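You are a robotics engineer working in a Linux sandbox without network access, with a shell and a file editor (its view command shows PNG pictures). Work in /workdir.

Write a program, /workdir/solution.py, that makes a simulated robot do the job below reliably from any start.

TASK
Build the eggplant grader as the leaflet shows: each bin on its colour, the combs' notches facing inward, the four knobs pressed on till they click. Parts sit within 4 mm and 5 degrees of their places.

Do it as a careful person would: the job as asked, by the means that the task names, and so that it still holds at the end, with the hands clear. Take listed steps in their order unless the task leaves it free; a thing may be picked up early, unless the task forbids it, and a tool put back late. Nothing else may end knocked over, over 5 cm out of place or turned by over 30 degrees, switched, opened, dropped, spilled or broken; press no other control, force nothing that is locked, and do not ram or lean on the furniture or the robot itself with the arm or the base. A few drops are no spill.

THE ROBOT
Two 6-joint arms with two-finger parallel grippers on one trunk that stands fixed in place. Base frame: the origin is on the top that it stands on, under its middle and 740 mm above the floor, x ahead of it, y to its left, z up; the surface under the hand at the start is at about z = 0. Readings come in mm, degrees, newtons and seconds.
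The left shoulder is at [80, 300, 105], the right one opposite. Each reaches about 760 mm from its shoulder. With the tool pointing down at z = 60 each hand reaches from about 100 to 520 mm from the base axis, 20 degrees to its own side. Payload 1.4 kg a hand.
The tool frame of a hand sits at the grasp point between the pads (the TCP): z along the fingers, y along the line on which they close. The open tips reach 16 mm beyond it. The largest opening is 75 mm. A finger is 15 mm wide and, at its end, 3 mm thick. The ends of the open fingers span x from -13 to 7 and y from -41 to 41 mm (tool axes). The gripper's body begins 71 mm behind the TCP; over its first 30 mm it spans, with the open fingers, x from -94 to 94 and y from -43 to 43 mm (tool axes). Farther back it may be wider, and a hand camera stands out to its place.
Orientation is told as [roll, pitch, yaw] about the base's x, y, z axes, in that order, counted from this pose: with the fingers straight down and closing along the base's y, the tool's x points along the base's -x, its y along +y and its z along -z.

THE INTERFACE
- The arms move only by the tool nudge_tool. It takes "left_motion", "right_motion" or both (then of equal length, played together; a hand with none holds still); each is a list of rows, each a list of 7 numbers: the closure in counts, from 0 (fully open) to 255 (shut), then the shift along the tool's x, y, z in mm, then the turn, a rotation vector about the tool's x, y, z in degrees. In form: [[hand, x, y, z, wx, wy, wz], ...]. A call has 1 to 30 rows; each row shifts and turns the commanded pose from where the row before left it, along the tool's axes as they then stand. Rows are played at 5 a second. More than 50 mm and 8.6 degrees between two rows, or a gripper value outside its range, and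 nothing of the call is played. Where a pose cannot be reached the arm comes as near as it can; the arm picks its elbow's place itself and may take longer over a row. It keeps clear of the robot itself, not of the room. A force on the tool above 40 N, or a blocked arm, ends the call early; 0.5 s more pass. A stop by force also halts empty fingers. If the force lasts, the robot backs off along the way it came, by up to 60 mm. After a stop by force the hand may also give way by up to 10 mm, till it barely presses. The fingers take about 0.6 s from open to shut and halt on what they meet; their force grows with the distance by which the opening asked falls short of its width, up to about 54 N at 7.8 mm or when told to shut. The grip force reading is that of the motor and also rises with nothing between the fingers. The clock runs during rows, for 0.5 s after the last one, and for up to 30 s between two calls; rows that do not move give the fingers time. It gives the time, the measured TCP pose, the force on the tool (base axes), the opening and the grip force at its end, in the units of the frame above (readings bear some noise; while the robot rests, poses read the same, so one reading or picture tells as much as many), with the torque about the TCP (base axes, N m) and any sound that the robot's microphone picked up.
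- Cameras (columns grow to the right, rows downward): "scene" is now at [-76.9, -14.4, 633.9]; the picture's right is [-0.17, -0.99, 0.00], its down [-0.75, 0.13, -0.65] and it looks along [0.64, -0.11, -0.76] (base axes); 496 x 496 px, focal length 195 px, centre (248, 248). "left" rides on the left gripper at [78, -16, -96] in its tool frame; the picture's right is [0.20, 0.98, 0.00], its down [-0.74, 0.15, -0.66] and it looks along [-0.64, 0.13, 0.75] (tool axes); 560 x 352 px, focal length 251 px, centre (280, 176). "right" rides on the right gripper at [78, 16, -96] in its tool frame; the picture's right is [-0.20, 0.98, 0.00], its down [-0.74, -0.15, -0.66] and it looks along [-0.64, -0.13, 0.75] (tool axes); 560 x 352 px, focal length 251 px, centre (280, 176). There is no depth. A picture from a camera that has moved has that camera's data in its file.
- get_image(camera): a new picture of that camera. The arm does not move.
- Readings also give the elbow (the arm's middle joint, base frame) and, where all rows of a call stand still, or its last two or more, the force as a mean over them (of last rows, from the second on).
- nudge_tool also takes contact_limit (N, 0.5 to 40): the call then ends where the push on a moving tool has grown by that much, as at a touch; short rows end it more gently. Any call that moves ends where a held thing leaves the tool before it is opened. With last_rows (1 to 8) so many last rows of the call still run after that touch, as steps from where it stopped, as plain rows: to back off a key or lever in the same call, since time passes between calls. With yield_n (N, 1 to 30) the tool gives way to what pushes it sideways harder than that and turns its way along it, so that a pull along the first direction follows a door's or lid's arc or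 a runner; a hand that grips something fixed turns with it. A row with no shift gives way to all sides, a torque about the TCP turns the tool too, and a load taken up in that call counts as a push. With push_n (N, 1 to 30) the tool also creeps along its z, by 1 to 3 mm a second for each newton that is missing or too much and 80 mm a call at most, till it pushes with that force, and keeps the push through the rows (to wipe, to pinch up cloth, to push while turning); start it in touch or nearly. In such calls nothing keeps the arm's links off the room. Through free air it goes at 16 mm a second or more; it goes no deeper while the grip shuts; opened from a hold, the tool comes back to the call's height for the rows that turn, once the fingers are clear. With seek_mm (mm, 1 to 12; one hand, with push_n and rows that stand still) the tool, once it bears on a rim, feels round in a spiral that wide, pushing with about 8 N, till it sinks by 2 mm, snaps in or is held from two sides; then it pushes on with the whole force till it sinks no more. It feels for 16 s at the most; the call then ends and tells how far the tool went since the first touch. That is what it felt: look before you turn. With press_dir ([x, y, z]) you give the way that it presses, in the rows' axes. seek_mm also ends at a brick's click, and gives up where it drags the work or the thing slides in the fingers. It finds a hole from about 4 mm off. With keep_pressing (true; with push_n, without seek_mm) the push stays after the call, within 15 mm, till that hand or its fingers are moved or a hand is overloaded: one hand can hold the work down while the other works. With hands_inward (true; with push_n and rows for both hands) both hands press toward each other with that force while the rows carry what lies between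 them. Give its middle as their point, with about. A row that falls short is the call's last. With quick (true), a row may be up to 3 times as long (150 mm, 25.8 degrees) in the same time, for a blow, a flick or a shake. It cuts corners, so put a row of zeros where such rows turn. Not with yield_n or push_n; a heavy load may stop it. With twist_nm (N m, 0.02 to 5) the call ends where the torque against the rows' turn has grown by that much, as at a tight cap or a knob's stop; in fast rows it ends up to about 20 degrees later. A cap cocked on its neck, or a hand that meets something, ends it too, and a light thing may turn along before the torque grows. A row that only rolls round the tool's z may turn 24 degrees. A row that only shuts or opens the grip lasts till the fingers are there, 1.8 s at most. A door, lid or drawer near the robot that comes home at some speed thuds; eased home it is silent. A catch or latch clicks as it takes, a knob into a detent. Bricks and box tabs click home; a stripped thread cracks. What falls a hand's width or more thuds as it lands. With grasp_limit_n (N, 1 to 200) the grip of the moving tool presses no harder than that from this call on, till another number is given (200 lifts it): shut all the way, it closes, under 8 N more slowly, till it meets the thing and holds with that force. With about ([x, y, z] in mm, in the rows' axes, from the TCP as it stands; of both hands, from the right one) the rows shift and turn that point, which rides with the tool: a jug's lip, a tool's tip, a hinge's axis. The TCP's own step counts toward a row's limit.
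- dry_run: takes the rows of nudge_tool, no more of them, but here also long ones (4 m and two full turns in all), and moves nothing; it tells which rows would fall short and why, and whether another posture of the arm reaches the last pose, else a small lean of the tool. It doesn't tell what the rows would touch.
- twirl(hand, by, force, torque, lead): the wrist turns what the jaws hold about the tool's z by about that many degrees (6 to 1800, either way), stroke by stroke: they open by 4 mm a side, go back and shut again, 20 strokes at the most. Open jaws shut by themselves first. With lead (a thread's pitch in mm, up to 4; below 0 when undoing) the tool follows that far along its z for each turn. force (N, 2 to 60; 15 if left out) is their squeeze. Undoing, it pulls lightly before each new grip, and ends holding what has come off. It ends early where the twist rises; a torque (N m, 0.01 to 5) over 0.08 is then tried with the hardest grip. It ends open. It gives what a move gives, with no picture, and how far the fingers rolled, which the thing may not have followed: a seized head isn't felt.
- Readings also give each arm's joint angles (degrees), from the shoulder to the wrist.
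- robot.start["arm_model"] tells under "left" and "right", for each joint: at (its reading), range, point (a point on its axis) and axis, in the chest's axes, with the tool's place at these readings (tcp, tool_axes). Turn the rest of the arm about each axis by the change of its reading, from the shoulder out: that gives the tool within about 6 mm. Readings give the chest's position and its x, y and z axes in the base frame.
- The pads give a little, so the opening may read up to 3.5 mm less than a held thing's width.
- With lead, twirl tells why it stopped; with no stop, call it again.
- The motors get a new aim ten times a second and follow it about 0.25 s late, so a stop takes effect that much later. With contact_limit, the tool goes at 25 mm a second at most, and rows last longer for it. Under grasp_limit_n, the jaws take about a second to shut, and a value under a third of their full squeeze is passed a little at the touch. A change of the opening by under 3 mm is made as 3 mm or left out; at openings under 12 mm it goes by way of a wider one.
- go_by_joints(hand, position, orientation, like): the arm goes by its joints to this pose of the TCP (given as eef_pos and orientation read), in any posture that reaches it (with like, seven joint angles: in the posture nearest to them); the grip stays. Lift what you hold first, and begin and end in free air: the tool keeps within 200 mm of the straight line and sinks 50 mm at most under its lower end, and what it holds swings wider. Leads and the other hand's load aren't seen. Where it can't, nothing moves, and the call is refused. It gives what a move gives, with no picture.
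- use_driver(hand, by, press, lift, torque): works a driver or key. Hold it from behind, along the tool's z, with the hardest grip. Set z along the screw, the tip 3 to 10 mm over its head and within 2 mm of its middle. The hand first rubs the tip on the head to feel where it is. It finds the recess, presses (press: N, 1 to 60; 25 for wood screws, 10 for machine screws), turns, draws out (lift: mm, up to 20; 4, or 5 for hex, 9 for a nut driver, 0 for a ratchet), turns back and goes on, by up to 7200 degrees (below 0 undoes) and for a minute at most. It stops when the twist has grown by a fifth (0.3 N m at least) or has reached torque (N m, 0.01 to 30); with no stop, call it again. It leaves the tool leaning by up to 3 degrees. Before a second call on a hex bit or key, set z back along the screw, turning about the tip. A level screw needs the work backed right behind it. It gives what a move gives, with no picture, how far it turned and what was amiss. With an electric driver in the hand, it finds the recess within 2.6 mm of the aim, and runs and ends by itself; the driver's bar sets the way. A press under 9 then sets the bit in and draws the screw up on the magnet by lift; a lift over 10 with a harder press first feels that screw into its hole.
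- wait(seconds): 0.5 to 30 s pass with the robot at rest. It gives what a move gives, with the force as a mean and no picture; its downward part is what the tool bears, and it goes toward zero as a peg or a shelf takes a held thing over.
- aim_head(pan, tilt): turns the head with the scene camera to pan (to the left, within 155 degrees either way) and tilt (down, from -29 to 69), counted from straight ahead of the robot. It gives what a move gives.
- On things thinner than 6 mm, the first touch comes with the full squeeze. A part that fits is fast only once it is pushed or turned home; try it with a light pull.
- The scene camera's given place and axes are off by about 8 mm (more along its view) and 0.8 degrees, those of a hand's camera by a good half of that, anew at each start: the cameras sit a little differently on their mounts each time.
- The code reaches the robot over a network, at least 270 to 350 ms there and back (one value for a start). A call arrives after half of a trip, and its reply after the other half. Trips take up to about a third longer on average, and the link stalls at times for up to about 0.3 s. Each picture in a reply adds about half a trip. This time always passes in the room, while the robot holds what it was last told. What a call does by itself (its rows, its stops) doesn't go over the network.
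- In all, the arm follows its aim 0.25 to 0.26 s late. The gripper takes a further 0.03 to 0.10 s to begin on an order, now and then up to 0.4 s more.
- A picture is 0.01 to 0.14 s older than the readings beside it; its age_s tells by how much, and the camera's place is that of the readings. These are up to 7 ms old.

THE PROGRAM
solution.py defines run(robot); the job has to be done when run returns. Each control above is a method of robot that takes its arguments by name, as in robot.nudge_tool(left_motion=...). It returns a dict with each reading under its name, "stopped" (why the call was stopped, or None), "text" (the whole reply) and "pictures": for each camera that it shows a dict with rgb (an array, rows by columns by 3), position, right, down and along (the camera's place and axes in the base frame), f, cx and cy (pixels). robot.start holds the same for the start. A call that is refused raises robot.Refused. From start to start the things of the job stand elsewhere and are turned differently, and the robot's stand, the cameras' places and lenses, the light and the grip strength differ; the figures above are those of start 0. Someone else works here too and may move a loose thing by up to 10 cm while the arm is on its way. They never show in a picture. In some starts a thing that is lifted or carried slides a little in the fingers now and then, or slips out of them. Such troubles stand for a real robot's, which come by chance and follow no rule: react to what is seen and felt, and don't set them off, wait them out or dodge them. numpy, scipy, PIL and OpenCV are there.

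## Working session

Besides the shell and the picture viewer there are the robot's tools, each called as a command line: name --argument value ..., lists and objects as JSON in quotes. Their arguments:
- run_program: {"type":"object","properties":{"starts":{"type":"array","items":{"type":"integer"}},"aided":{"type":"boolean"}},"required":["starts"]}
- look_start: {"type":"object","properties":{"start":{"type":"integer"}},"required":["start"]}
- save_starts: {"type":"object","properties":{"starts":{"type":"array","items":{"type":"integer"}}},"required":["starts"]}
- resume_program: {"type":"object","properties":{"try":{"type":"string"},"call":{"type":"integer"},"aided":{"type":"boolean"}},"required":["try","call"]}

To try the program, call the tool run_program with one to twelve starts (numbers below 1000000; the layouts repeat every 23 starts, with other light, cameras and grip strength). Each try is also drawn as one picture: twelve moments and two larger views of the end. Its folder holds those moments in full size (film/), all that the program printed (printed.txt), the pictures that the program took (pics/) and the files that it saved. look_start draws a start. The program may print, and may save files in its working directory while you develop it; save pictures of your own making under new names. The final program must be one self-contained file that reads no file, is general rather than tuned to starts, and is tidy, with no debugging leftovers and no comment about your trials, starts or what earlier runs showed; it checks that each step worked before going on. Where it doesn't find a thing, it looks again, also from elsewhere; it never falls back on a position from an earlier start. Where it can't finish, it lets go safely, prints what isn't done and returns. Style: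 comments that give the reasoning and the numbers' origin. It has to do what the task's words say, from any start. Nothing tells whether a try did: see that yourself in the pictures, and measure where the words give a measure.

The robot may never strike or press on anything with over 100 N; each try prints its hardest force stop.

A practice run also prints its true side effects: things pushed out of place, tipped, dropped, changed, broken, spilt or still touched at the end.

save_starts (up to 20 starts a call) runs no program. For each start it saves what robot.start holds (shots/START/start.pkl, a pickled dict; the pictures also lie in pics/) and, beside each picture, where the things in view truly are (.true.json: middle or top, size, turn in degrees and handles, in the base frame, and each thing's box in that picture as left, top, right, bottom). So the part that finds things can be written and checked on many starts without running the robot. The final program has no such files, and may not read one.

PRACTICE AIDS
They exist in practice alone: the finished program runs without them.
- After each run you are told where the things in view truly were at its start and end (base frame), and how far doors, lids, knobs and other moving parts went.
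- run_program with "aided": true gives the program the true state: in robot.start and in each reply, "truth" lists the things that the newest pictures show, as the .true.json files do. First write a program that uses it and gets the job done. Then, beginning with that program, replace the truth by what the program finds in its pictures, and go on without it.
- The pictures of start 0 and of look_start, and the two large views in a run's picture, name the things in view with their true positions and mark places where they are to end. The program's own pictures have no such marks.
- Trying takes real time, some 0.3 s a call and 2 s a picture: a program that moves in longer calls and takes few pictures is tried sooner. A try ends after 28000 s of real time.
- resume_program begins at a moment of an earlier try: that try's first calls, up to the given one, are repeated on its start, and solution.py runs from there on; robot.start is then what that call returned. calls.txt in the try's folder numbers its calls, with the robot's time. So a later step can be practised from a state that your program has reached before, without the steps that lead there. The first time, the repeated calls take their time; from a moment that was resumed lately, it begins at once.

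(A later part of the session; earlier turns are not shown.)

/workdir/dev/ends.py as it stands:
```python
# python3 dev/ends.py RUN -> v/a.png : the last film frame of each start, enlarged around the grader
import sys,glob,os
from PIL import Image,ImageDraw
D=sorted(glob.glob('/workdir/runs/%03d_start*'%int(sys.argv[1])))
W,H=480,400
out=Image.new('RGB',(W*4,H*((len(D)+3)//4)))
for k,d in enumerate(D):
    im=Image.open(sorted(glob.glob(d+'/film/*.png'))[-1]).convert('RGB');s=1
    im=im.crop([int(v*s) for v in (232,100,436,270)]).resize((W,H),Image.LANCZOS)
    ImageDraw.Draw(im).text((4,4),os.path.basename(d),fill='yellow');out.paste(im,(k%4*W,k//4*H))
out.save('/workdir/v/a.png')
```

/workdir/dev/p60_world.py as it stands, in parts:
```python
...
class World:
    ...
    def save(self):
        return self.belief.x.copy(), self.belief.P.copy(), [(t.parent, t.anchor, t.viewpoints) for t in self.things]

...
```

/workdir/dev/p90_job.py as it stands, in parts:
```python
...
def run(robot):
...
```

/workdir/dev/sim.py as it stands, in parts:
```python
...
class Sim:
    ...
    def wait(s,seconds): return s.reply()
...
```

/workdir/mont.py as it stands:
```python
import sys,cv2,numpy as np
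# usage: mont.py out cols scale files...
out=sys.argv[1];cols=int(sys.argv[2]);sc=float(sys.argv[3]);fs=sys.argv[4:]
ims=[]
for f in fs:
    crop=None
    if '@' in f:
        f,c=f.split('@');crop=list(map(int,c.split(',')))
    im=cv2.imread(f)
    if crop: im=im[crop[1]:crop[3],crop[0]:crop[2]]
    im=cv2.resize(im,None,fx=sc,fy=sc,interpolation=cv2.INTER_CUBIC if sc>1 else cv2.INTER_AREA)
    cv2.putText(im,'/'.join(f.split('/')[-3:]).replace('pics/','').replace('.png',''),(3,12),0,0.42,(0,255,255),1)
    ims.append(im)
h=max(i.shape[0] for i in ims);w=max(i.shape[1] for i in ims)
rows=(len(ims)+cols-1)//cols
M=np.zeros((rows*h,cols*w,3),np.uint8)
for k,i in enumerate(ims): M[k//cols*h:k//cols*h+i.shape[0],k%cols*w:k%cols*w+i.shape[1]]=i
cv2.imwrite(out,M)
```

run_program --starts '[137,138,139,140,141,142,143,144,145,146,147,148]' --aided false

```text
start 137: the program ran to its end; ended at 1647 s after 775 calls; force stops 0; side effects: none; picture: runs/043_start137/film.png
truly, at the start (base frame, mm): grader base middle [328.0, -86.0, 16.0], turned -91.0 degrees; size bin middle [236.0, -415.0, 20.0], turned -78.0 degrees; size bin middle [256.0, -315.0, 20.0], turned -90.0 degrees; size bin middle [258.0, -566.0, 20.0], turned -25.0 degrees; size bin middle [561.0, -488.0, 20.0], turned 157.0 degrees; tall comb middle [322.0, 207.0, 72.0], turned -113.0 degrees; keeper bar middle [348.0, 390.0, 7.0], turned 100.0 degrees; short comb middle [300.0, 157.0, 60.0], turned -113.0 degrees; keeper bar middle [287.0, 309.0, 7.0], turned -102.0 degrees; grading rod middle [521.0, 242.0, 18.0], turned -164.0 degrees; grading rod middle [550.0, 251.0, 18.0], turned -164.0 degrees; grading rod middle [580.0, 259.0, 18.0], turned -164.0 degrees; grading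 rod middle [610.0, 268.0, 18.0], turned -164.0 degrees; push knob middle [471.0, -296.0, 9.0], turned 131.0 degrees; push knob middle [382.0, -395.0, 9.0], turned 6.0 degrees; push knob middle [377.0, -446.0, 9.0], turned 122.0 degrees
truly, at the end (base frame, mm): grader base middle [328.0, -86.0, 16.0], turned -91.0 degrees; size bin middle [331.0, 5.0, 32.0], turned -92.0 degrees; size bin middle [330.0, -55.0, 32.0], turned -91.0 degrees; size bin middle [328.0, -115.0, 32.0], turned 89.0 degrees; size bin middle [327.0, -177.0, 32.0], turned -91.0 degrees; tall comb middle [332.0, 54.0, 76.0], turned -91.0 degrees; keeper bar middle [331.0, 53.0, 124.0], turned 89.0 degrees; short comb middle [325.0, -225.0, 64.0], turned -91.0 degrees; keeper bar middle [326.0, -225.0, 99.0], turned 89.0 degrees; grading rod middle [348.0, -88.0, 97.0], turned 31.0 degrees; grading rod middle [267.0, -86.0, 97.0], turned 143.0 degrees; grading rod middle [309.0, -87.0, 97.0], turned 146.0 degrees; grading rod middle [389.0, -89.0, 97.0], turned 154.0 degrees; push knob middle [419.0, -227.0, 116.0], turned 131.0 degrees; push knob middle [238.0, 55.0, 141.0], turned 24.0 degrees; push knob middle [231.0, -223.0, 116.0], turned 167.0 degrees
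the blue bin is not in its place
the grader is built

start 138: the program ran to its end; ended at 1439 s after 700 calls; force stops 0; side effects: none; picture: runs/043_start138/film.png
truly, at the start (base frame, mm): grader base middle [340.0, -113.0, 16.0], turned -90.0 degrees; size bin middle [221.0, -436.0, 20.0], turned 83.0 degrees; size bin middle [313.0, -337.0, 20.0], turned -99.0 degrees; size bin middle [372.0, -554.0, 20.0], turned -86.0 degrees; size bin middle [535.0, -525.0, 20.0], turned 28.0 degrees; tall comb middle [294.0, 179.0, 72.0], turned -82.0 degrees; keeper bar middle [291.0, 252.0, 7.0], turned -93.0 degrees; short comb middle [302.0, 125.0, 60.0], turned -82.0 degrees; keeper bar middle [228.0, 321.0, 7.0], turned 79.0 degrees; grading rod middle [522.0, 238.0, 18.0], turned 176.0 degrees; grading rod middle [553.0, 236.0, 18.0], turned 176.0 degrees; grading rod middle [584.0, 234.0, 18.0], turned 176.0 degrees; grading rod middle [615.0, 232.0, 18.0], turned 176.0 degrees; push knob middle [490.0, -319.0, 9.0], turned 126.0 degrees; push knob middle [240.0, -563.0, 9.0], turned 131.0 degrees; push knob middle [489.0, -131.0, 9.0], turned 65.0 degrees
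truly, at the end (base frame, mm): grader base middle [340.0, -113.0, 16.0], turned -90.0 degrees; size bin middle [341.0, -22.0, 32.0], turned 90.0 degrees; size bin middle [341.0, -83.0, 32.0], turned -90.0 degrees; size bin middle [340.0, -145.0, 32.0], turned 90.0 degrees; size bin middle [340.0, -205.0, 32.0], turned 91.0 degrees; tall comb middle [339.0, 26.0, 76.0], turned -90.0 degrees; keeper bar middle [338.0, 25.0, 124.0], turned -89.0 degrees; short comb middle [342.0, -252.0, 64.0], turned -90.0 degrees; keeper bar middle [341.0, -252.0, 99.0], turned -90.0 degrees; grading rod middle [279.0, -116.0, 97.0], turned 119.0 degrees; grading rod middle [362.0, -115.0, 97.0], turned 152.0 degrees; grading rod middle [321.0, -115.0, 97.0], turned 148.0 degrees; grading rod middle [401.0, -112.0, 97.0], turned 37.0 degrees; push knob middle [436.0, -252.0, 116.0], turned 127.0 degrees; push knob middle [433.0, 26.0, 141.0], turned -168.0 degrees; push knob middle [245.0, 25.0, 141.0], turned -23.0 degrees
the grader is built

start 139: the program ran to its end; ended at 1424 s after 678 calls; force stops 0; side effects: none; picture: runs/043_start139/film.png
truly, at the start (base frame, mm): grader base middle [327.0, -106.0, 16.0], turned -96.0 degrees; size bin middle [245.0, -436.0, 20.0], turned -83.0 degrees; size bin middle [315.0, -338.0, 20.0], turned -88.0 degrees; size bin middle [156.0, -586.0, 20.0], turned -20.0 degrees; size bin middle [416.0, -444.0, 20.0], turned -90.0 degrees; tall comb middle [277.0, 163.0, 72.0], turned -90.0 degrees; keeper bar middle [248.0, 239.0, 7.0], turned -102.0 degrees; short comb middle [277.0, 109.0, 60.0], turned -90.0 degrees; keeper bar middle [272.0, 367.0, 7.0], turned -131.0 degrees; grading rod middle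 [552.0, 236.0, 18.0], turned -168.0 degrees; grading rod middle [582.0, 242.0, 18.0], turned -168.0 degrees; grading rod middle [613.0, 248.0, 18.0], turned -168.0 degrees; grading rod middle [643.0, 254.0, 18.0], turned -168.0 degrees; push knob middle [501.0, -262.0, 9.0], turned -34.0 degrees; push knob middle [625.0, -425.0, 9.0], turned 104.0 degrees; push knob middle [502.0, -119.0, 9.0], turned 154.0 degrees
truly, at the end (base frame, mm): grader base middle [327.0, -106.0, 16.0], turned -96.0 degrees; size bin middle [337.0, -16.0, 32.0], turned -96.0 degrees; size bin middle [331.0, -76.0, 32.0], turned -96.0 degrees; size bin middle [326.0, -136.0, 32.0], turned 84.0 degrees; size bin middle [317.0, -197.0, 32.0], turned 83.0 degrees; tall comb middle [342.0, 33.0, 76.0], turned -96.0 degrees; keeper bar middle [313.0, -245.0, 99.0], turned 84.0 degrees; short comb middle [313.0, -244.0, 64.0], turned -96.0 degrees; keeper bar middle [342.0, 32.0, 124.0], turned -96.0 degrees; grading rod middle [306.0, -105.0, 97.0], turned 142.0 degrees; grading rod middle [265.0, -101.0, 97.0], turned 20.0 degrees; grading rod middle [388.0, -111.0, 97.0], turned 29.0 degrees; grading rod middle [349.0, -108.0, 97.0], turned 166.0 degrees; push knob middle [406.0, -254.0, 116.0], turned -85.0 degrees; push knob middle [435.0, 23.0, 141.0], turned 113.0 degrees; push knob middle [219.0, -234.0, 116.0], turned 58.0 degrees
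the grader is built

start 140: the program ran to its end; ended at 1543 s after 724 calls; force stops 0; side effects: none; picture: runs/043_start140/film.png
truly, at the start (base frame, mm): grader base middle [313.0, -98.0, 16.0], turned -94.0 degrees; size bin middle [441.0, -473.0, 20.0], turned -4.0 degrees; size bin middle [213.0, -344.0, 20.0], turned -81.0 degrees; size bin middle [313.0, -545.0, 20.0], turned 172.0 degrees; size bin middle [611.0, -484.0, 20.0], turned 21.0 degrees; tall comb middle [302.0, 173.0, 72.0], turned -87.0 degrees; keeper bar middle [349.0, 231.0, 7.0], turned -86.0 degrees; short comb middle [304.0, 119.0, 60.0], turned -87.0 degrees; keeper bar middle [306.0, 357.0, 7.0], turned 38.0 degrees; grading rod middle [548.0, 238.0, 18.0], turned 173.0 degrees; grading rod middle [579.0, 234.0, 18.0], turned 173.0 degrees; grading rod middle [610.0, 230.0, 18.0], turned 173.0 degrees; grading rod middle [640.0, 226.0, 18.0], turned 173.0 degrees; push knob middle [465.0, -348.0, 9.0], turned 174.0 degrees; push knob middle [410.0, -324.0, 9.0], turned -148.0 degrees; comb holder middle [303.0, 146.0, 11.0], turned -87.0 degrees
truly, at the end (base frame, mm): grader base middle [313.0, -98.0, 16.0], turned -94.0 degrees; size bin middle [319.0, -6.0, 32.0], turned 86.0 degrees; size bin middle [316.0, -68.0, 32.0], turned -94.0 degrees; size bin middle [311.0, -128.0, 32.0], turned -94.0 degrees; size bin middle [306.0, -190.0, 32.0], turned 86.0 degrees; tall comb middle [322.0, 41.0, 76.0], turned -94.0 degrees; keeper bar middle [322.0, 40.0, 124.0], turned -94.0 degrees; short comb middle [304.0, -237.0, 64.0], turned -94.0 degrees; keeper bar middle [303.0, -236.0, 99.0], turned -94.0 degrees; grading rod middle [334.0,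 -100.0, 97.0], turned 9.0 degrees; grading rod middle [293.0, -97.0, 97.0], turned 164.0 degrees; grading rod middle [252.0, -94.0, 97.0], turned -8.0 degrees; grading rod middle [374.0, -102.0, 97.0], turned 172.0 degrees; push knob middle [210.0, -230.0, 116.0], turned 140.0 degrees; push knob middle [416.0, 35.0, 141.0], turned -114.0 degrees; push knob middle [229.0, 47.0, 141.0], turned 17.0 degrees
truly, parts that move: desk fan speed dial turns from 0 (shut) to 120 (open) degrees: 0 at the start, 0 to 0 on the way, 0 at the end
the grader is built

start 141: the program ran to its end; ended at 1531 s after 737 calls; force stops 0; side effects: none; picture: runs/043_start141/film.png
truly, at the start (base frame, mm): grader base middle [363.0, -64.0, 16.0], turned -89.0 degrees; size bin middle [210.0, -381.0, 20.0], turned -77.0 degrees; size bin middle [318.0, -284.0, 20.0], turned -86.0 degrees; size bin middle [272.0, -534.0, 20.0], turned 79.0 degrees; size bin middle [625.0, -414.0, 20.0], turned 130.0 degrees; tall comb middle [327.0, 214.0, 72.0], turned -87.0 degrees; keeper bar middle [247.0, 330.0, 7.0], turned -95.0 degrees; short comb middle [330.0, 160.0, 60.0], turned -87.0 degrees; keeper bar middle [402.0, 375.0, 7.0], turned -6.0 degrees; grading rod middle [507.0, 316.0, 18.0], turned 165.0 degrees; grading rod middle [537.0, 308.0, 18.0], turned 165.0 degrees; grading rod middle [567.0, 299.0, 18.0], turned 165.0 degrees; grading rod middle [596.0, 291.0, 18.0], turned 165.0 degrees; push knob middle [471.0, -329.0, 9.0], turned -174.0 degrees; push knob middle [474.0, -268.0, 9.0], turned 105.0 degrees; push knob middle [507.0, -175.0, 9.0], turned -90.0 degrees
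truly, at the end (base frame, mm): grader base middle [363.0, -64.0, 16.0], turned -89.0 degrees; size bin middle [360.0, 26.0, 32.0], turned -89.0 degrees; size bin middle [363.0, -33.0, 32.0], turned -89.0 degrees; size bin middle [366.0, -93.0, 32.0], turned -89.0 degrees; size bin middle [367.0, -155.0, 32.0], turned -90.0 degrees; tall comb middle [360.0, 75.0, 76.0], turned -89.0 degrees; keeper bar middle [366.0, -204.0, 99.0], turned 91.0 degrees; short comb middle [366.0, -203.0, 64.0], turned -89.0 degrees; keeper bar middle [359.0, 75.0, 124.0], turned -89.0 degrees; grading rod middle [384.0, -63.0, 98.0], turned 33.0 degrees; grading rod middle [424.0, -64.0, 97.0], turned 13.0 degrees; grading rod middle [343.0, -65.0, 97.0], turned 4.0 degrees; grading rod middle [301.0, -67.0, 97.0], turned 0.0 degrees; push knob middle [454.0, 77.0, 141.0], turned 146.0 degrees; push knob middle [460.0, -201.0, 116.0], turned 47.0 degrees; push knob middle [272.0, -205.0, 116.0], turned -133.0 degrees
the grader is built

start 142: the program ran to its end; ended at 1532 s after 705 calls; force stops 0; side effects: none; picture: runs/043_start142/film.png
truly, at the start (base frame, mm): grader base middle [335.0, -107.0, 16.0], turned -95.0 degrees; size bin middle [202.0, -417.0, 20.0], turned -103.0 degrees; size bin middle [301.0, -325.0, 20.0], turned -89.0 degrees; size bin middle [295.0, -506.0, 20.0], turned -91.0 degrees; size bin middle [585.0, -515.0, 20.0], turned -154.0 degrees; tall comb middle [333.0, 185.0, 72.0], turned -83.0 degrees; keeper bar middle [280.0, 255.0, 7.0], turned -83.0 degrees; short comb middle [339.0, 131.0, 60.0], turned -83.0 degrees; keeper bar middle [295.0, 385.0, 7.0], turned -70.0 degrees; grading rod middle [519.0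, 234.0, 18.0], turned -177.0 degrees; grading rod middle [550.0, 236.0, 18.0], turned -177.0 degrees; grading rod middle [580.0, 237.0, 18.0], turned -177.0 degrees; grading rod middle [611.0, 239.0, 18.0], turned -177.0 degrees; push knob middle [312.0, -424.0, 9.0], turned -30.0 degrees; push knob middle [420.0, -539.0, 9.0], turned -128.0 degrees; push knob middle [509.0, -188.0, 9.0], turned -76.0 degrees
truly, at the end (base frame, mm): grader base middle [336.0, -107.0, 16.0], turned -95.0 degrees; size bin middle [343.0, -16.0, 32.0], turned -95.0 degrees; size bin middle [339.0, -77.0, 32.0], turned -95.0 degrees; size bin middle [332.0, -136.0, 32.0], turned -95.0 degrees; size bin middle [328.0, -196.0, 32.0], turned -95.0 degrees; tall comb middle [348.0, 32.0, 76.0], turned -95.0 degrees; keeper bar middle [347.0, 31.0, 124.0], turned -95.0 degrees; short comb middle [324.0, -245.0, 64.0], turned -95.0 degrees; keeper bar middle [324.0, -245.0, 99.0], turned 85.0 degrees; grading rod middle [274.0, -103.0, 97.0], turned 20.0 degrees; grading rod middle [398.0, -114.0, 97.0], turned 149.0 degrees; grading rod middle [357.0, -109.0, 97.0], turned -2.0 degrees; grading rod middle [316.0, -106.0, 97.0], turned 163.0 degrees; push knob middle [418.0, -253.0, 116.0], turned -21.0 degrees; push knob middle [442.0, 23.0, 141.0], turned -120.0 degrees; push knob middle [230.0, -237.0, 116.0], turned -158.0 degrees
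the rod slipped out; trying anew
the grader is built

start 143: the program ran to its end; ended at 1414 s after 677 calls; force stops 0; side effects: none; picture: runs/043_start143/film.png
truly, at the start (base frame, mm): grader base middle [349.0, -101.0, 16.0], turned -91.0 degrees; size bin middle [286.0, -411.0, 20.0], turned -87.0 degrees; size bin middle [278.0, -311.0, 20.0], turned -90.0 degrees; size bin middle [539.0, -557.0, 20.0], turned -156.0 degrees; size bin middle [261.0, -539.0, 20.0], turned 103.0 degrees; tall comb middle [319.0, 187.0, 72.0], turned -89.0 degrees; keeper bar middle [339.0, 343.0, 7.0], turned 70.0 degrees; short comb middle [320.0, 133.0, 60.0], turned -89.0 degrees; keeper bar middle [344.0, 259.0, 7.0], turned 83.0 degrees; grading rod middle [518.0, 220.0, 18.0], turned -173.0 degrees; grading rod middle [549.0, 223.0, 18.0], turned -173.0 degrees; grading rod middle [580.0, 227.0, 18.0], turned -173.0 degrees; grading rod middle [611.0, 230.0, 18.0], turned -173.0 degrees; push knob middle [434.0, -378.0, 9.0], turned 165.0 degrees; push knob middle [457.0, -310.0, 9.0], turned -9.0 degrees; push knob middle [178.0, -66.0, 9.0], turned 71.0 degrees
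truly, at the end (base frame, mm): grader base middle [349.0, -101.0, 16.0], turned -91.0 degrees; size bin middle [352.0, -9.0, 32.0], turned -91.0 degrees; size bin middle [350.0, -70.0, 32.0], turned -91.0 degrees; size bin middle [350.0, -131.0, 32.0], turned -91.0 degrees; size bin middle [347.0, -191.0, 32.0], turned 90.0 degrees; tall comb middle [351.0, 38.0, 76.0], turned -91.0 degrees; keeper bar middle [350.0, 37.0, 124.0], turned 89.0 degrees; short comb middle [348.0, -240.0, 64.0], turned -91.0 degrees; keeper bar middle [348.0, -239.0, 99.0], turned -91.0 degrees; grading rod middle [411.0, -102.0, 97.0], turned 34.0 degrees; grading rod middle [329.0, -101.0, 97.0], turned 29.0 degrees; grading rod middle [287.0, -102.0, 97.0], turned 25.0 degrees; grading rod middle [369.0, -102.0, 97.0], turned 171.0 degrees; push knob middle [442.0, -241.0, 116.0], turned 137.0 degrees; push knob middle [257.0, 39.0, 141.0], turned -9.0 degrees; push knob middle [254.0, -239.0, 116.0], turned 26.0 degrees
the grader is built

start 144: the program ran to its end; ended at 1589 s after 721 calls; force stops 0; side effects: none; picture: runs/043_start144/film.png
truly, at the start (base frame, mm): grader base middle [309.0, -105.0, 16.0], turned -89.0 degrees; size bin middle [254.0, -433.0, 20.0], turned -81.0 degrees; size bin middle [215.0, -327.0, 20.0], turned 79.0 degrees; size bin middle [466.0, -570.0, 20.0], turned -151.0 degrees; size bin middle [525.0, -433.0, 20.0], turned -90.0 degrees; tall comb middle [306.0, 169.0, 72.0], turned -85.0 degrees; keeper bar middle [328.0, 234.0, 7.0], turned -90.0 degrees; short comb middle [311.0, 115.0, 60.0], turned -85.0 degrees; keeper bar middle [335.0, 369.0, 7.0], turned -151.0 degrees; grading rod middle [497.0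, 284.0, 18.0], turned 164.0 degrees; grading rod middle [526.0, 276.0, 18.0], turned 164.0 degrees; grading rod middle [556.0, 267.0, 18.0], turned 164.0 degrees; grading rod middle [586.0, 259.0, 18.0], turned 164.0 degrees; push knob middle [213.0, -535.0, 9.0], turned 34.0 degrees; push knob middle [461.0, -41.0, 9.0], turned -130.0 degrees; push knob middle [493.0, -228.0, 9.0], turned -137.0 degrees
truly, at the end (base frame, mm): grader base middle [309.0, -105.0, 16.0], turned -89.0 degrees; size bin middle [309.0, -14.0, 32.0], turned -89.0 degrees; size bin middle [306.0, -74.0, 32.0], turned -89.0 degrees; size bin middle [308.0, -134.0, 32.0], turned -89.0 degrees; size bin middle [311.0, -196.0, 32.0], turned 91.0 degrees; tall comb middle [307.0, 35.0, 76.0], turned -89.0 degrees; keeper bar middle [311.0, -243.0, 99.0], turned 91.0 degrees; short comb middle [311.0, -244.0, 64.0], turned -89.0 degrees; keeper bar middle [307.0, 35.0, 124.0], turned -89.0 degrees; grading rod middle [370.0, -102.0, 98.0], turned 17.0 degrees; grading rod middle [330.0, -104.0, 97.0], turned 13.0 degrees; grading rod middle [248.0, -107.0, 97.0], turned 0.0 degrees; grading rod middle [289.0, -105.0, 97.0], turned 9.0 degrees; push knob middle [217.0, -245.0, 116.0], turned 140.0 degrees; push knob middle [401.0, 36.0, 141.0], turned 156.0 degrees; push knob middle [405.0, -242.0, 116.0], turned 149.0 degrees
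the grader is built

start 145: the program ran to its end; ended at 1742 s after 800 calls; force stops 0; side effects: none; picture: runs/043_start145/film.png
truly, at the start (base frame, mm): grader base middle [341.0, -21.0, 16.0], turned -88.0 degrees; size bin middle [242.0, -351.0, 20.0], turned -90.0 degrees; size bin middle [209.0, -273.0, 20.0], turned 89.0 degrees; size bin middle [115.0, -482.0, 20.0], turned -79.0 degrees; size bin middle [478.0, -429.0, 20.0], turned -100.0 degrees; tall comb middle [292.0, 263.0, 72.0], turned -87.0 degrees; keeper bar middle [295.0, 330.0, 7.0], turned -83.0 degrees; short comb middle [295.0, 209.0, 60.0], turned -87.0 degrees; keeper bar middle [163.0, 451.0, 7.0], turned -122.0 degrees; grading rod middle [498.0, 325.0, 18.0], turned -167.0 degrees; grading rod middle [528.0, 333.0, 18.0], turned -167.0 degrees; grading rod middle [558.0, 340.0, 18.0], turned -167.0 degrees; grading rod middle [588.0, 347.0, 18.0], turned -167.0 degrees; push knob middle [461.0, -272.0, 9.0], turned 13.0 degrees; push knob middle [363.0, -381.0, 9.0], turned 17.0 degrees; push knob middle [416.0, -237.0, 9.0], turned 178.0 degrees
truly, at the end (base frame, mm): grader base middle [341.0, -21.0, 16.0], turned -88.0 degrees; size bin middle [339.0, 69.0, 32.0], turned -88.0 degrees; size bin middle [340.0, 8.0, 32.0], turned -88.0 degrees; size bin middle [341.0, -51.0, 32.0], turned 92.0 degrees; size bin middle [343.0, -114.0, 32.0], turned -88.0 degrees; tall comb middle [337.0, 117.0, 76.0], turned -88.0 degrees; keeper bar middle [337.0, 117.0, 124.0], turned -88.0 degrees; short comb middle [345.0, -160.0, 64.0], turned -88.0 degrees; keeper bar middle [344.0, -160.0, 99.0], turned 92.0 degrees; grading rod middle [361.0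, -21.0, 97.0], turned 152.0 degrees; grading rod middle [402.0, -20.0, 97.0], turned 37.0 degrees; grading rod middle [279.0, -25.0, 97.0], turned 1.0 degrees; grading rod middle [321.0, -22.0, 97.0], turned 169.0 degrees; push knob middle [243.0, 115.0, 141.0], turned 0.0 degrees; push knob middle [431.0, 120.0, 141.0], turned -174.0 degrees; push knob middle [438.0, -157.0, 116.0], turned 179.0 degrees
the grader is built

start 146: the program ran to its end; ended at 1673 s after 797 calls; force stops 0; side effects: none; picture: runs/043_start146/film.png
truly, at the start (base frame, mm): grader base middle [305.0, -102.0, 16.0], turned -90.0 degrees; size bin middle [218.0, -404.0, 20.0], turned -87.0 degrees; size bin middle [249.0, -318.0, 20.0], turned -90.0 degrees; size bin middle [317.0, -588.0, 20.0], turned -3.0 degrees; size bin middle [498.0, -463.0, 20.0], turned -107.0 degrees; tall comb middle [276.0, 182.0, 72.0], turned -83.0 degrees; keeper bar middle [304.0, 251.0, 7.0], turned -84.0 degrees; short comb middle [283.0, 128.0, 60.0], turned -83.0 degrees; keeper bar middle [314.0, 366.0, 7.0], turned -78.0 degrees; grading rod middle [453.0, 220.0, 18.0], turned 180.0 degrees; grading rod middle [484.0, 220.0, 18.0], turned 180.0 degrees; grading rod middle [515.0, 220.0, 18.0], turned 180.0 degrees; grading rod middle [546.0, 220.0, 18.0], turned 180.0 degrees; push knob middle [369.0, -361.0, 9.0], turned 122.0 degrees; push knob middle [384.0, -419.0, 9.0], turned 86.0 degrees; push knob middle [409.0, -575.0, 9.0], turned 22.0 degrees
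truly, at the end (base frame, mm): grader base middle [305.0, -102.0, 16.0], turned -90.0 degrees; size bin middle [305.0, -11.0, 32.0], turned -90.0 degrees; size bin middle [304.0, -71.0, 32.0], turned -90.0 degrees; size bin middle [307.0, -133.0, 32.0], turned 90.0 degrees; size bin middle [304.0, -193.0, 32.0], turned -90.0 degrees; tall comb middle [305.0, 37.0, 76.0], turned -90.0 degrees; keeper bar middle [306.0, 36.0, 124.0], turned -90.0 degrees; short comb middle [305.0, -241.0, 64.0], turned -90.0 degrees; keeper bar middle [304.0, -240.0, 99.0], turned 90.0 degrees; grading rod middle [283.0, -103.0, 97.0], turned 29.0 degrees; grading rod middle [243.0, -104.0, 97.0], turned 144.0 degrees; grading rod middle [326.0, -103.0, 97.0], turned 151.0 degrees; grading rod middle [366.0, -102.0, 97.0], turned 155.0 degrees; push knob middle [399.0, 37.0, 141.0], turned 122.0 degrees; push knob middle [211.0, 36.0, 141.0], turned 132.0 degrees; push knob middle [399.0, -241.0, 116.0], turned 50.0 degrees
the grader is built

start 147: the program ran to its end; ended at 1820 s after 853 calls; force stops 0; side effects: none; picture: runs/043_start147/film.png
truly, at the start (base frame, mm): grader base middle [216.0, 4.0, 16.0], turned 91.0 degrees; size bin middle [266.0, -319.0, 20.0], turned -82.0 degrees; size bin middle [282.0, -214.0, 20.0], turned -87.0 degrees; size bin middle [226.0, -468.0, 20.0], turned 118.0 degrees; size bin middle [527.0, -414.0, 20.0], turned 154.0 degrees; tall comb middle [273.0, 282.0, 72.0], turned -81.0 degrees; keeper bar middle [330.0, 343.0, 7.0], turned -90.0 degrees; short comb middle [280.0, 229.0, 60.0], turned -81.0 degrees; keeper bar middle [276.0, 400.0, 7.0], turned 86.0 degrees; grading rod middle [574.0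, 351.0, 18.0], turned 155.0 degrees; grading rod middle [602.0, 338.0, 18.0], turned 155.0 degrees; grading rod middle [630.0, 325.0, 18.0], turned 155.0 degrees; grading rod middle [658.0, 312.0, 18.0], turned 155.0 degrees; push knob middle [446.0, 64.0, 9.0], turned -88.0 degrees; push knob middle [383.0, 65.0, 9.0], turned 146.0 degrees; push knob middle [460.0, -264.0, 9.0], turned 173.0 degrees
truly, at the end (base frame, mm): grader base middle [216.0, 4.0, 16.0], turned 91.0 degrees; size bin middle [219.0, -87.0, 32.0], turned -89.0 degrees; size bin middle [217.0, -25.0, 32.0], turned -89.0 degrees; size bin middle [216.0, 35.0, 32.0], turned 91.0 degrees; size bin middle [215.0, 95.0, 32.0], turned -89.0 degrees; tall comb middle [218.0, -135.0, 76.0], turned 91.0 degrees; keeper bar middle [218.0, -134.0, 124.0], turned -89.0 degrees; short comb middle [214.0, 144.0, 64.0], turned 91.0 degrees; keeper bar middle [213.0, 143.0, 99.0], turned 91.0 degrees; grading rod middle [154.0, 6.0, 97.0], turned -3.0 degrees; grading rod middle [277.0, 7.0, 97.0], turned -10.0 degrees; grading rod middle [195.0, 6.0, 97.0], turned -8.0 degrees; grading rod middle [237.0, 6.0, 97.0], turned -11.0 degrees; push knob middle [308.0, 145.0, 116.0], turned 7.0 degrees; push knob middle [124.0, -136.0, 141.0], turned 151.0 degrees; push knob middle [312.0, -133.0, 141.0], turned 145.0 degrees
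the grader is built

start 148: the program ran to its end; ended at 1553 s after 723 calls; force stops 0; side effects: none; picture: runs/043_start148/film.png
truly, at the start (base frame, mm): grader base middle [355.0, -102.0, 16.0], turned -90.0 degrees; size bin middle [295.0, -412.0, 20.0], turned -89.0 degrees; size bin middle [300.0, -336.0, 20.0], turned -91.0 degrees; size bin middle [524.0, -525.0, 20.0], turned -101.0 degrees; size bin middle [178.0, -558.0, 20.0], turned -158.0 degrees; tall comb middle [317.0, 166.0, 72.0], turned -83.0 degrees; keeper bar middle [313.0, 231.0, 7.0], turned -87.0 degrees; short comb middle [323.0, 112.0, 60.0], turned -83.0 degrees; keeper bar middle [295.0, 338.0, 7.0], turned 86.0 degrees; grading rod middle [528.0, 223.0, 18.0], turned -168.0 degrees; grading rod middle [558.0, 230.0, 18.0], turned -168.0 degrees; grading rod middle [588.0, 236.0, 18.0], turned -168.0 degrees; grading rod middle [619.0, 243.0, 18.0], turned -168.0 degrees; push knob middle [204.0, -45.0, 9.0], turned -128.0 degrees; push knob middle [501.0, -280.0, 9.0], turned -7.0 degrees; push knob middle [407.0, -478.0, 9.0], turned -54.0 degrees
truly, at the end (base frame, mm): grader base middle [338.0, -128.0, 16.0], turned -90.0 degrees; size bin middle [340.0, -37.0, 32.0], turned -90.0 degrees; size bin middle [340.0, -97.0, 32.0], turned -91.0 degrees; size bin middle [339.0, -158.0, 32.0], turned -90.0 degrees; size bin middle [339.0, -219.0, 32.0], turned -90.0 degrees; tall comb middle [339.0, 11.0, 76.0], turned -90.0 degrees; keeper bar middle [340.0, 11.0, 124.0], turned -90.0 degrees; short comb middle [338.0, -266.0, 64.0], turned -90.0 degrees; keeper bar middle [337.0, -266.0, 99.0], turned -90.0 degrees; grading rod middle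 [317.0, -128.0, 97.0], turned 29.0 degrees; grading rod middle [277.0, -128.0, 97.0], turned 145.0 degrees; grading rod middle [360.0, -128.0, 97.0], turned 151.0 degrees; grading rod middle [400.0, -128.0, 97.0], turned 154.0 degrees; push knob middle [245.0, 12.0, 141.0], turned -143.0 degrees; push knob middle [244.0, -266.0, 116.0], turned -52.0 degrees; push knob middle [433.0, 11.0, 141.0], turned 128.0 degrees
the grader is built
```

```bash
cd /workdir && python3 dev/ends.py 43 && cp v/a.png v/ends43.png && python3 - <<'E'
import glob,os
from PIL import Image,ImageDraw
F=sorted(glob.glob('runs/043_start148/film/*.png'));W,H=480,400
out=Image.new('RGB',(W*4,H*3))
for k,f in enumerate(F):
    im=Image.open(f).convert('RGB').crop((232,100,436,270)).resize((W,H),Image.LANCZOS)
    ImageDraw.Draw(im).text((4,4),os.path.basename(f),fill='yellow');out.paste(im,(k%4*W,k//4*H))
out.save('v/b.png')
E
```

```text
(no output)
```

View /workdir/v/ends43.png

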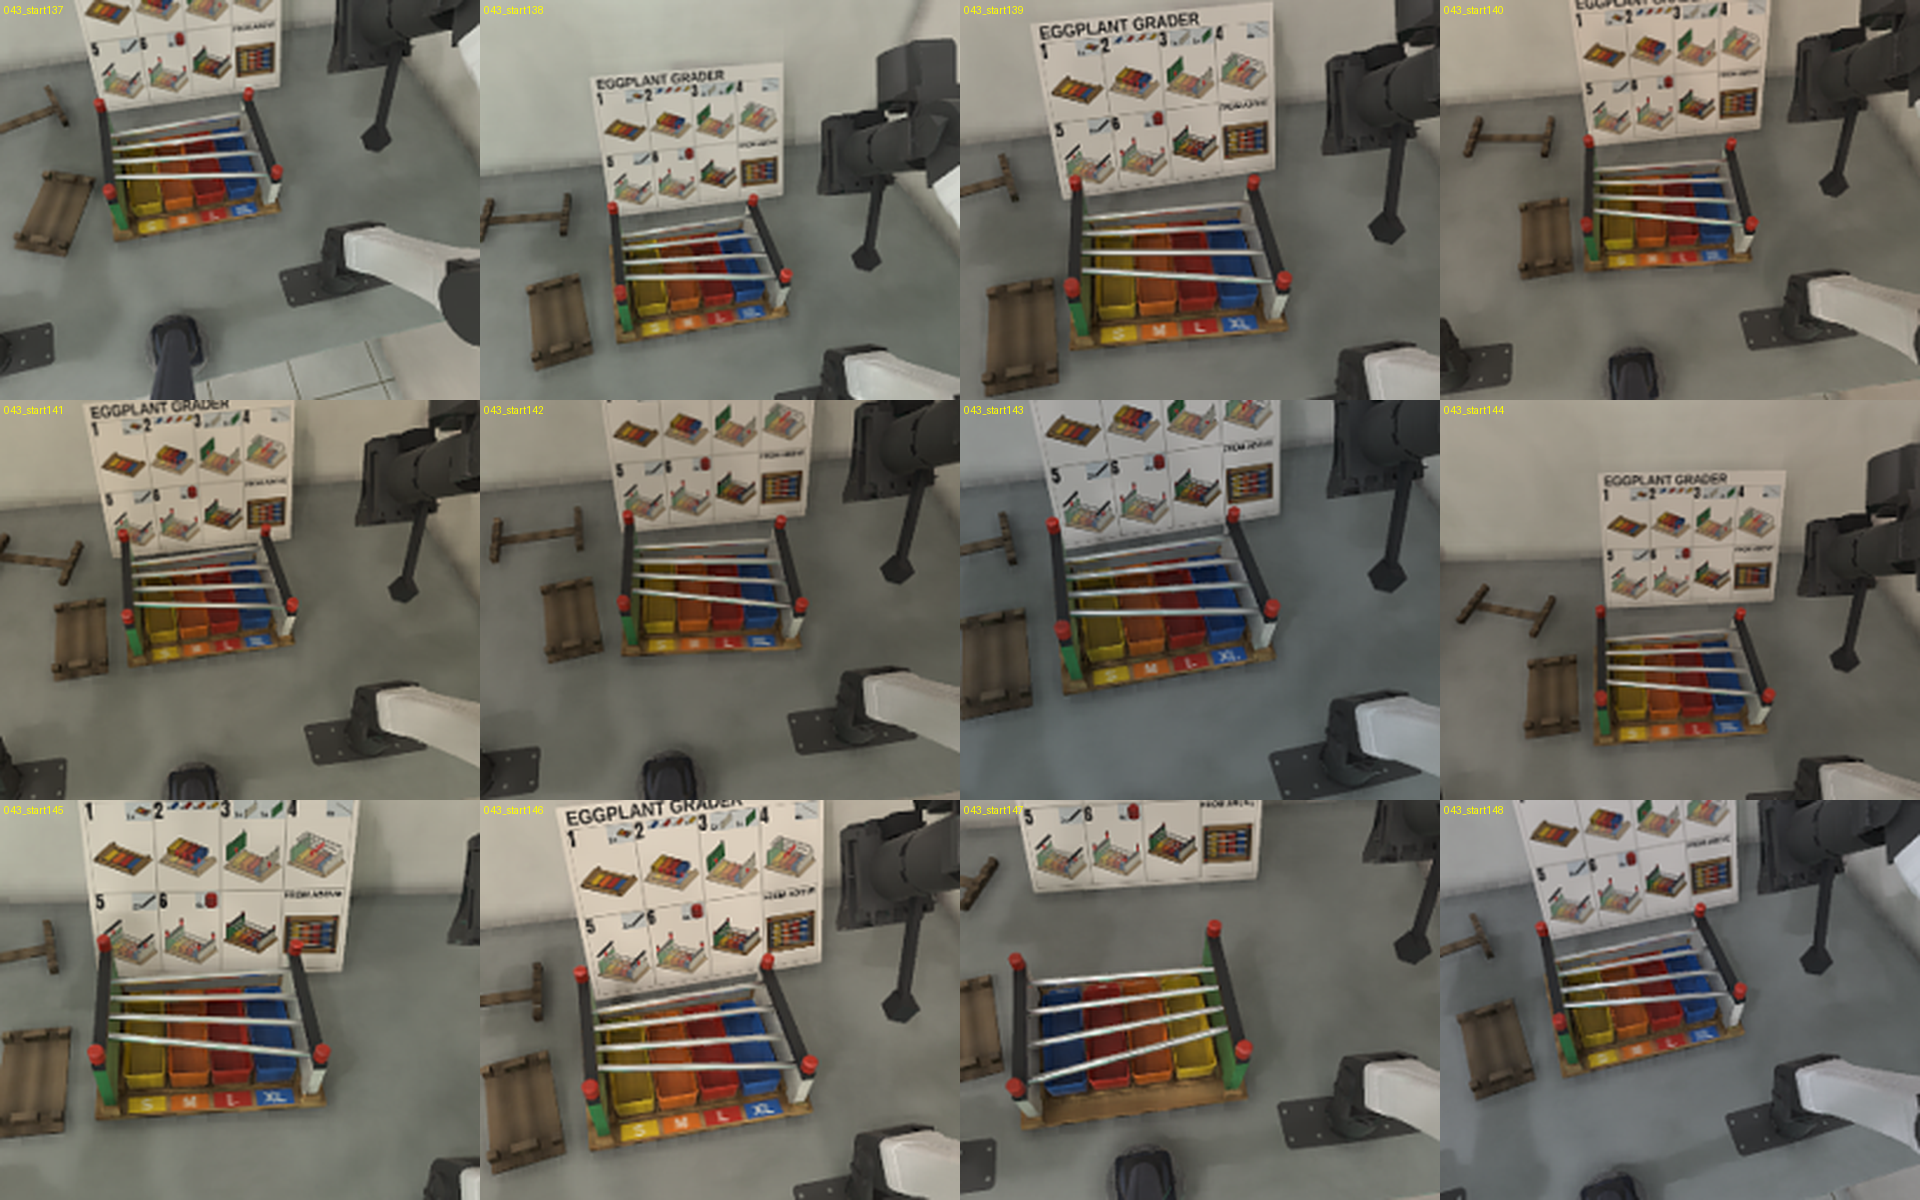

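View /workdir/v/b.png

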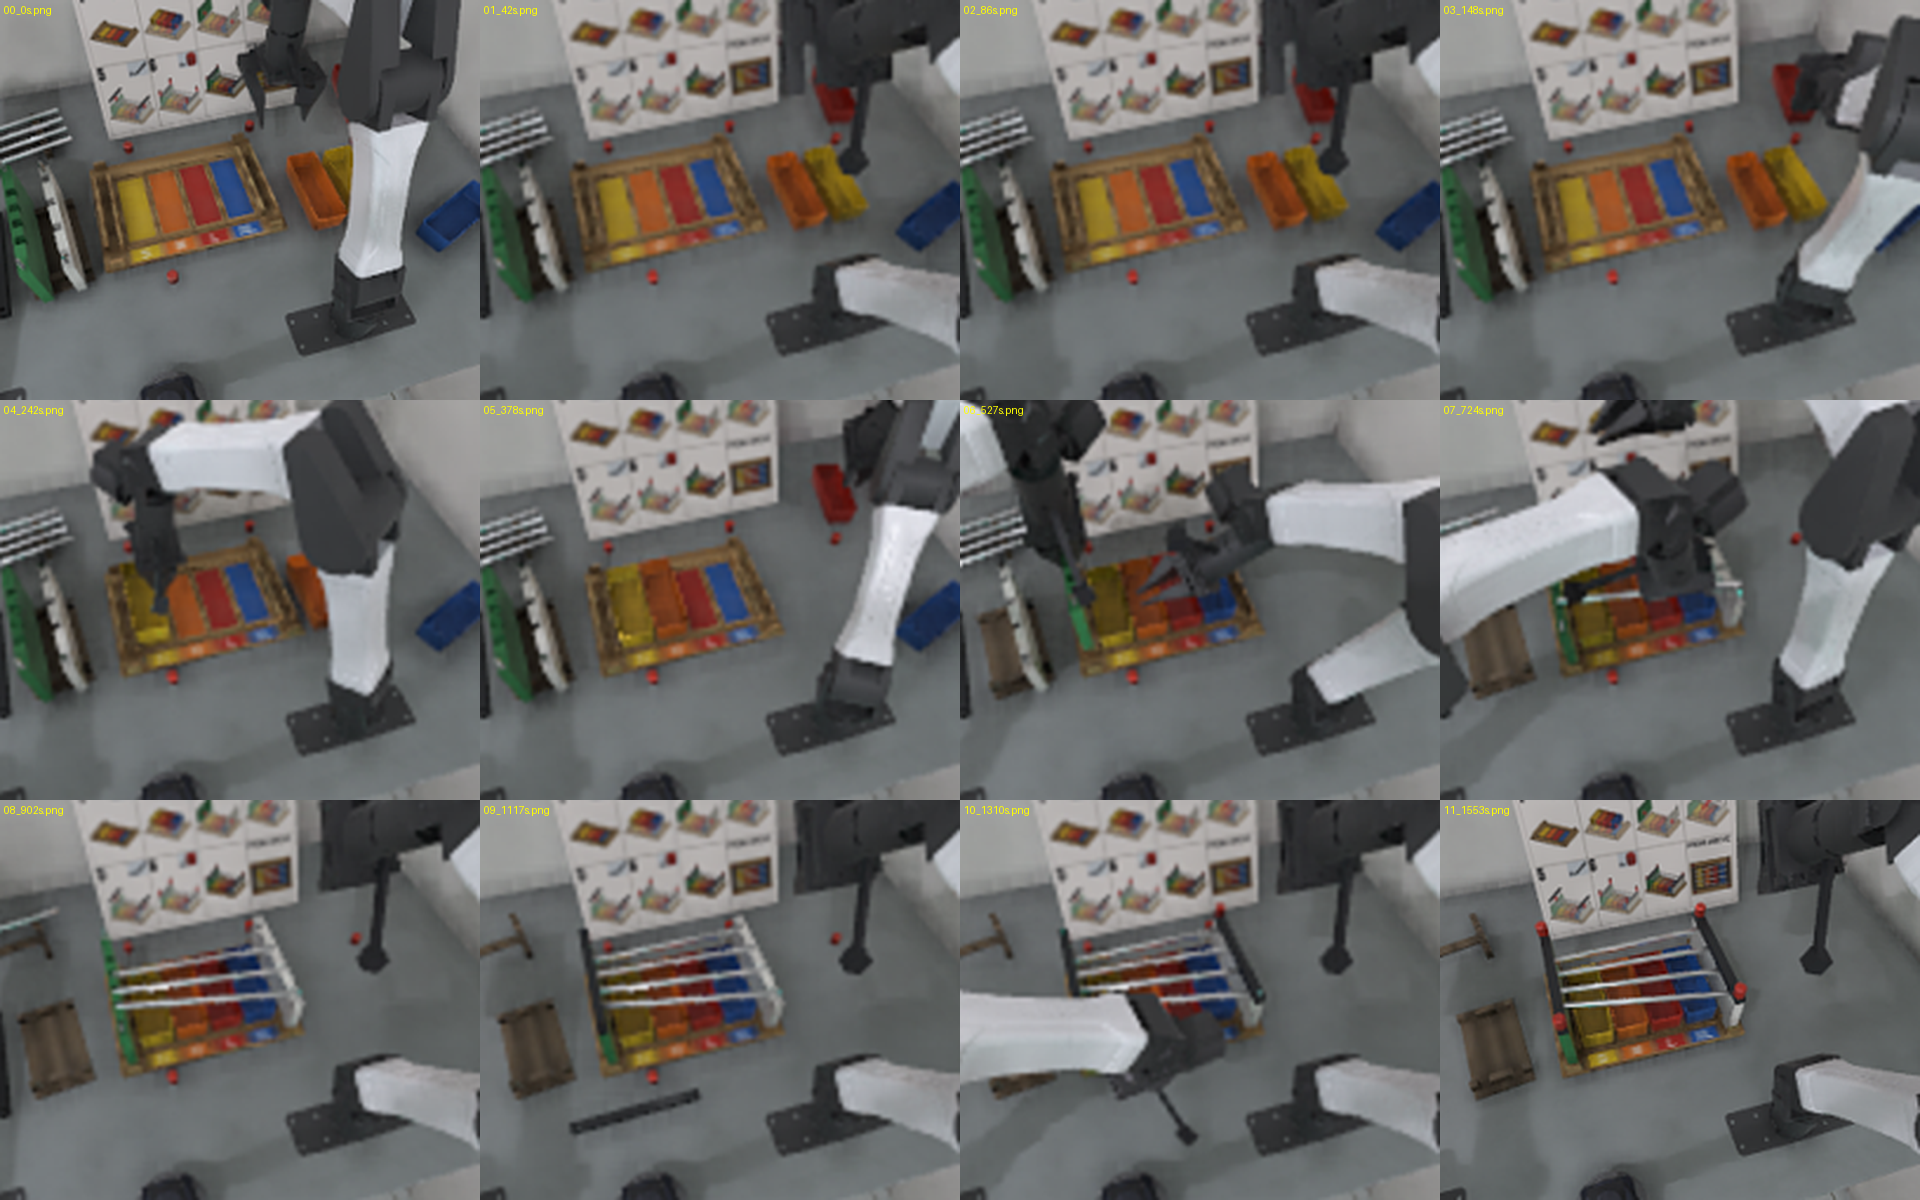

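```bash
cd /workdir && python3 - <<'E'
import glob,json,os,subprocess
C=[l.split() for l in open('runs/043_start148/calls.txt')]
G=[(int(c[0]),float(c[1])) for c in C if c[3]=='get_image']
P=sorted(glob.glob('runs/043_start148/pics/*.png'))
P=[p for p in P if not os.path.basename(p).startswith('000')]
print(len(G),len(P))
sel=[]
for (n,t),p in zip(G,P):
    if 140<t<262:
        d=json.load(open(p[:-4]+'.json')); print(n,t,os.path.basename(p),d['position']); sel.append(p)
subprocess.run(['python3','mont.py','v/a.png','4','0.8']+sel[-16:])
E
```

```text
216 216
45 141.0 063_right.png [208.4, -330.9, 197.7]
47 148.6 066_right.png [352.1, -601.9, 149.9]
50 160.5 070_left.png [277.2, 252.6, 255.7]
52 166.3 072_left.png [183.9, 210.9, 190.5]
55 174.6 076_right.png [114.9, -104.3, 191.0]
57 180.0 079_right.png [362.9, -11.1, 178.6]
60 193.3 083_right.png [199.3, -436.2, 166.8]
62 196.2 085_right.png [199.8, -433.5, 147.0]
67 205.3 091_right.png [203.7, -432.3, 174.5]
69 211.9 093_right.png [262.7, -28.6, 183.1]
71 216.8 096_right.png [248.2, -48.7, 156.7]
87 247.3 114_right.png [245.0, -51.5, 153.5]
```

View /workdir/v/a.png

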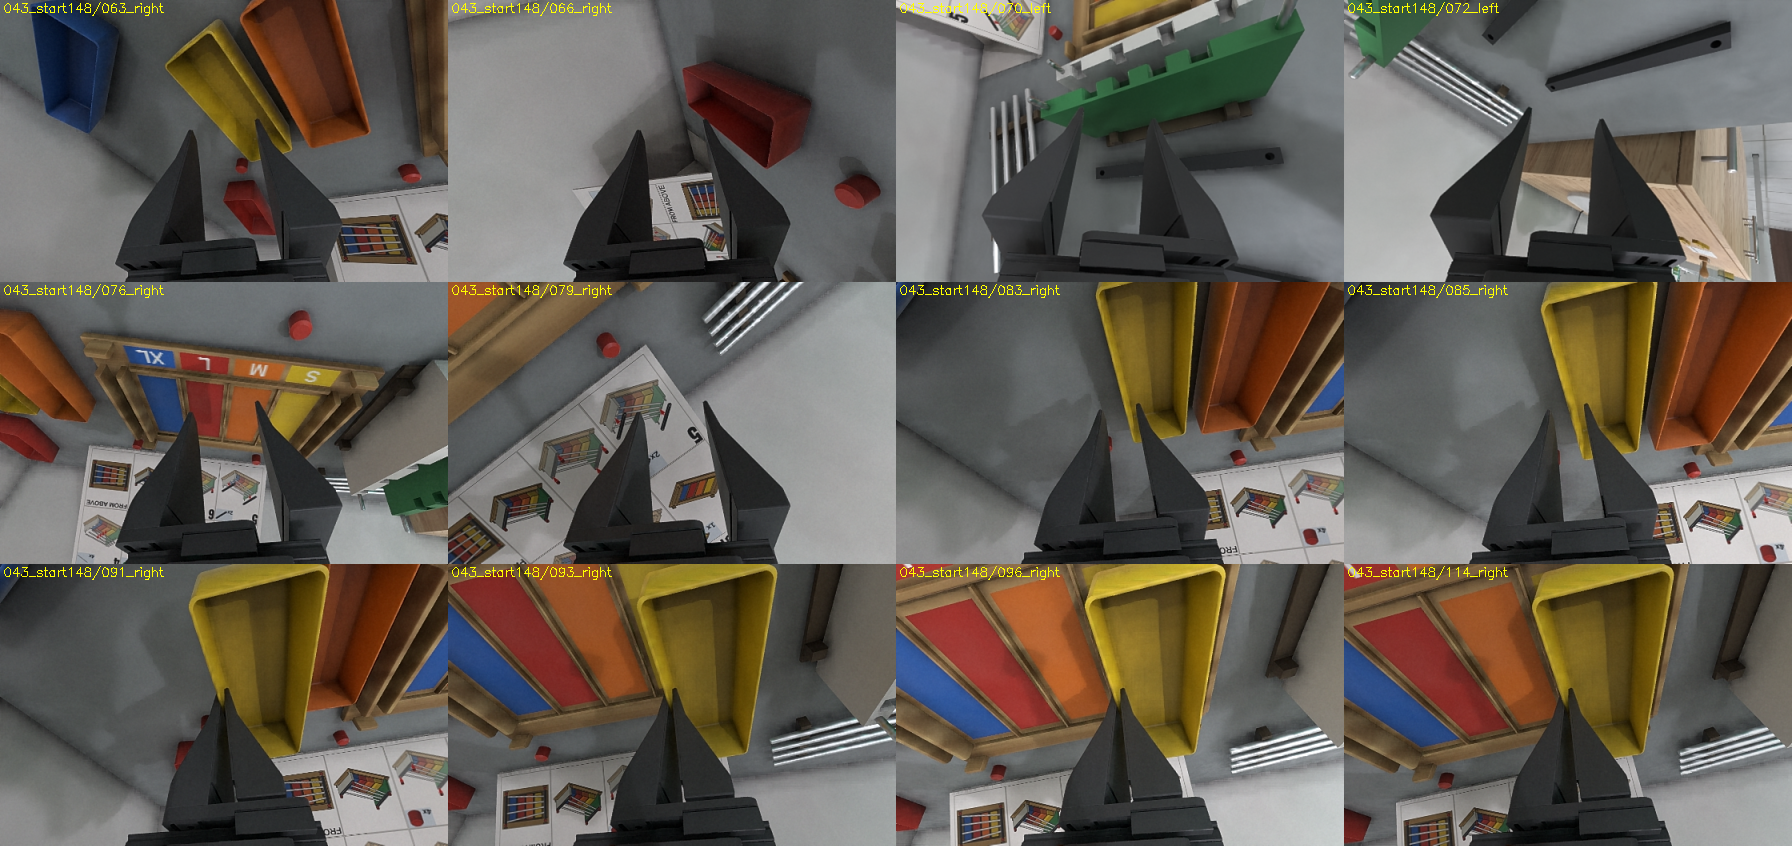

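```bash
cd /workdir && sed -n 55,61p runs/043_start148/calls.txt && cat > solution.py <<'E'
def run(robot):
    r = robot.wait(seconds=0.5)
    print(r["t"], r["right_eef_pos"], r["right_wrist_force"], r["left_eef_pos"])
E
```

```text
55 174.6 s get_image
56 179.7 s nudge_tool
57 180.0 s get_image
58 186.8 s nudge_tool
59 192.9 s nudge_tool
60 193.3 s get_image
61 195.8 s nudge_tool
```

resume_program --try "043_start148" --call 57 --aided true

```text
start 148: the program ran to its end; ended at 182 s after 1 calls; force stops 0; side effects: none; picture: runs/044_start148/film.png
truly, at the start (base frame, mm): grader base middle [355.0, -102.0, 16.0], turned -90.0 degrees; size bin middle [295.0, -412.0, 20.0], turned -89.0 degrees; size bin middle [300.0, -336.0, 20.0], turned -91.0 degrees; size bin middle [524.0, -525.0, 20.0], turned -101.0 degrees; size bin middle [178.0, -558.0, 20.0], turned -158.0 degrees; tall comb middle [317.0, 166.0, 72.0], turned -83.0 degrees; keeper bar middle [313.0, 231.0, 7.0], turned -87.0 degrees; short comb middle [323.0, 112.0, 60.0], turned -83.0 degrees; keeper bar middle [295.0, 338.0, 7.0], turned 86.0 degrees; grading rod middle [528.0, 223.0, 18.0], turned -168.0 degrees; grading rod middle [558.0, 230.0, 18.0], turned -168.0 degrees; grading rod middle [588.0, 236.0, 18.0], turned -168.0 degrees; grading rod middle [619.0, 243.0, 18.0], turned -168.0 degrees; push knob middle [204.0, -45.0, 9.0], turned -128.0 degrees; push knob middle [501.0, -280.0, 9.0], turned -7.0 degrees; push knob middle [407.0, -478.0, 9.0], turned -54.0 degrees
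truly, at the end (base frame, mm): grader base middle [355.0, -102.0, 16.0], turned -90.0 degrees; size bin middle [300.0, -336.0, 20.0], turned -91.0 degrees; size bin middle [178.0, -558.0, 20.0], turned -158.0 degrees; tall comb middle [317.0, 166.0, 72.0], turned -83.0 degrees; keeper bar middle [313.0, 231.0, 7.0], turned -87.0 degrees; short comb middle [323.0, 112.0, 60.0], turned -83.0 degrees; keeper bar middle [295.0, 338.0, 7.0], turned 86.0 degrees; grading rod middle [528.0, 223.0, 18.0], turned -168.0 degrees; grading rod middle [558.0, 230.0, 18.0], turned -168.0 degrees; grading rod middle [588.0, 236.0, 18.0], turned -168.0 degrees; grading rod middle [619.0, 243.0, 18.0], turned -168.0 degrees; push knob middle [204.0, -45.0, 9.0], turned -128.0 degrees; push knob middle [510.0, -23.0, 9.0], turned -170.0 degrees; grader leaflet middle [642.0, -199.0, 133.0], turned -90.0 degrees; comb holder middle [320.0, 139.0, 11.0], turned -83.0 degrees; rod rest middle [572.0, 233.0, 9.0], turned -78.0 degrees
181.7 [479.5, -13.5, 134.4] [-1.2, -1.0, 0.2] [288.0, 300.9, 260.9]
```

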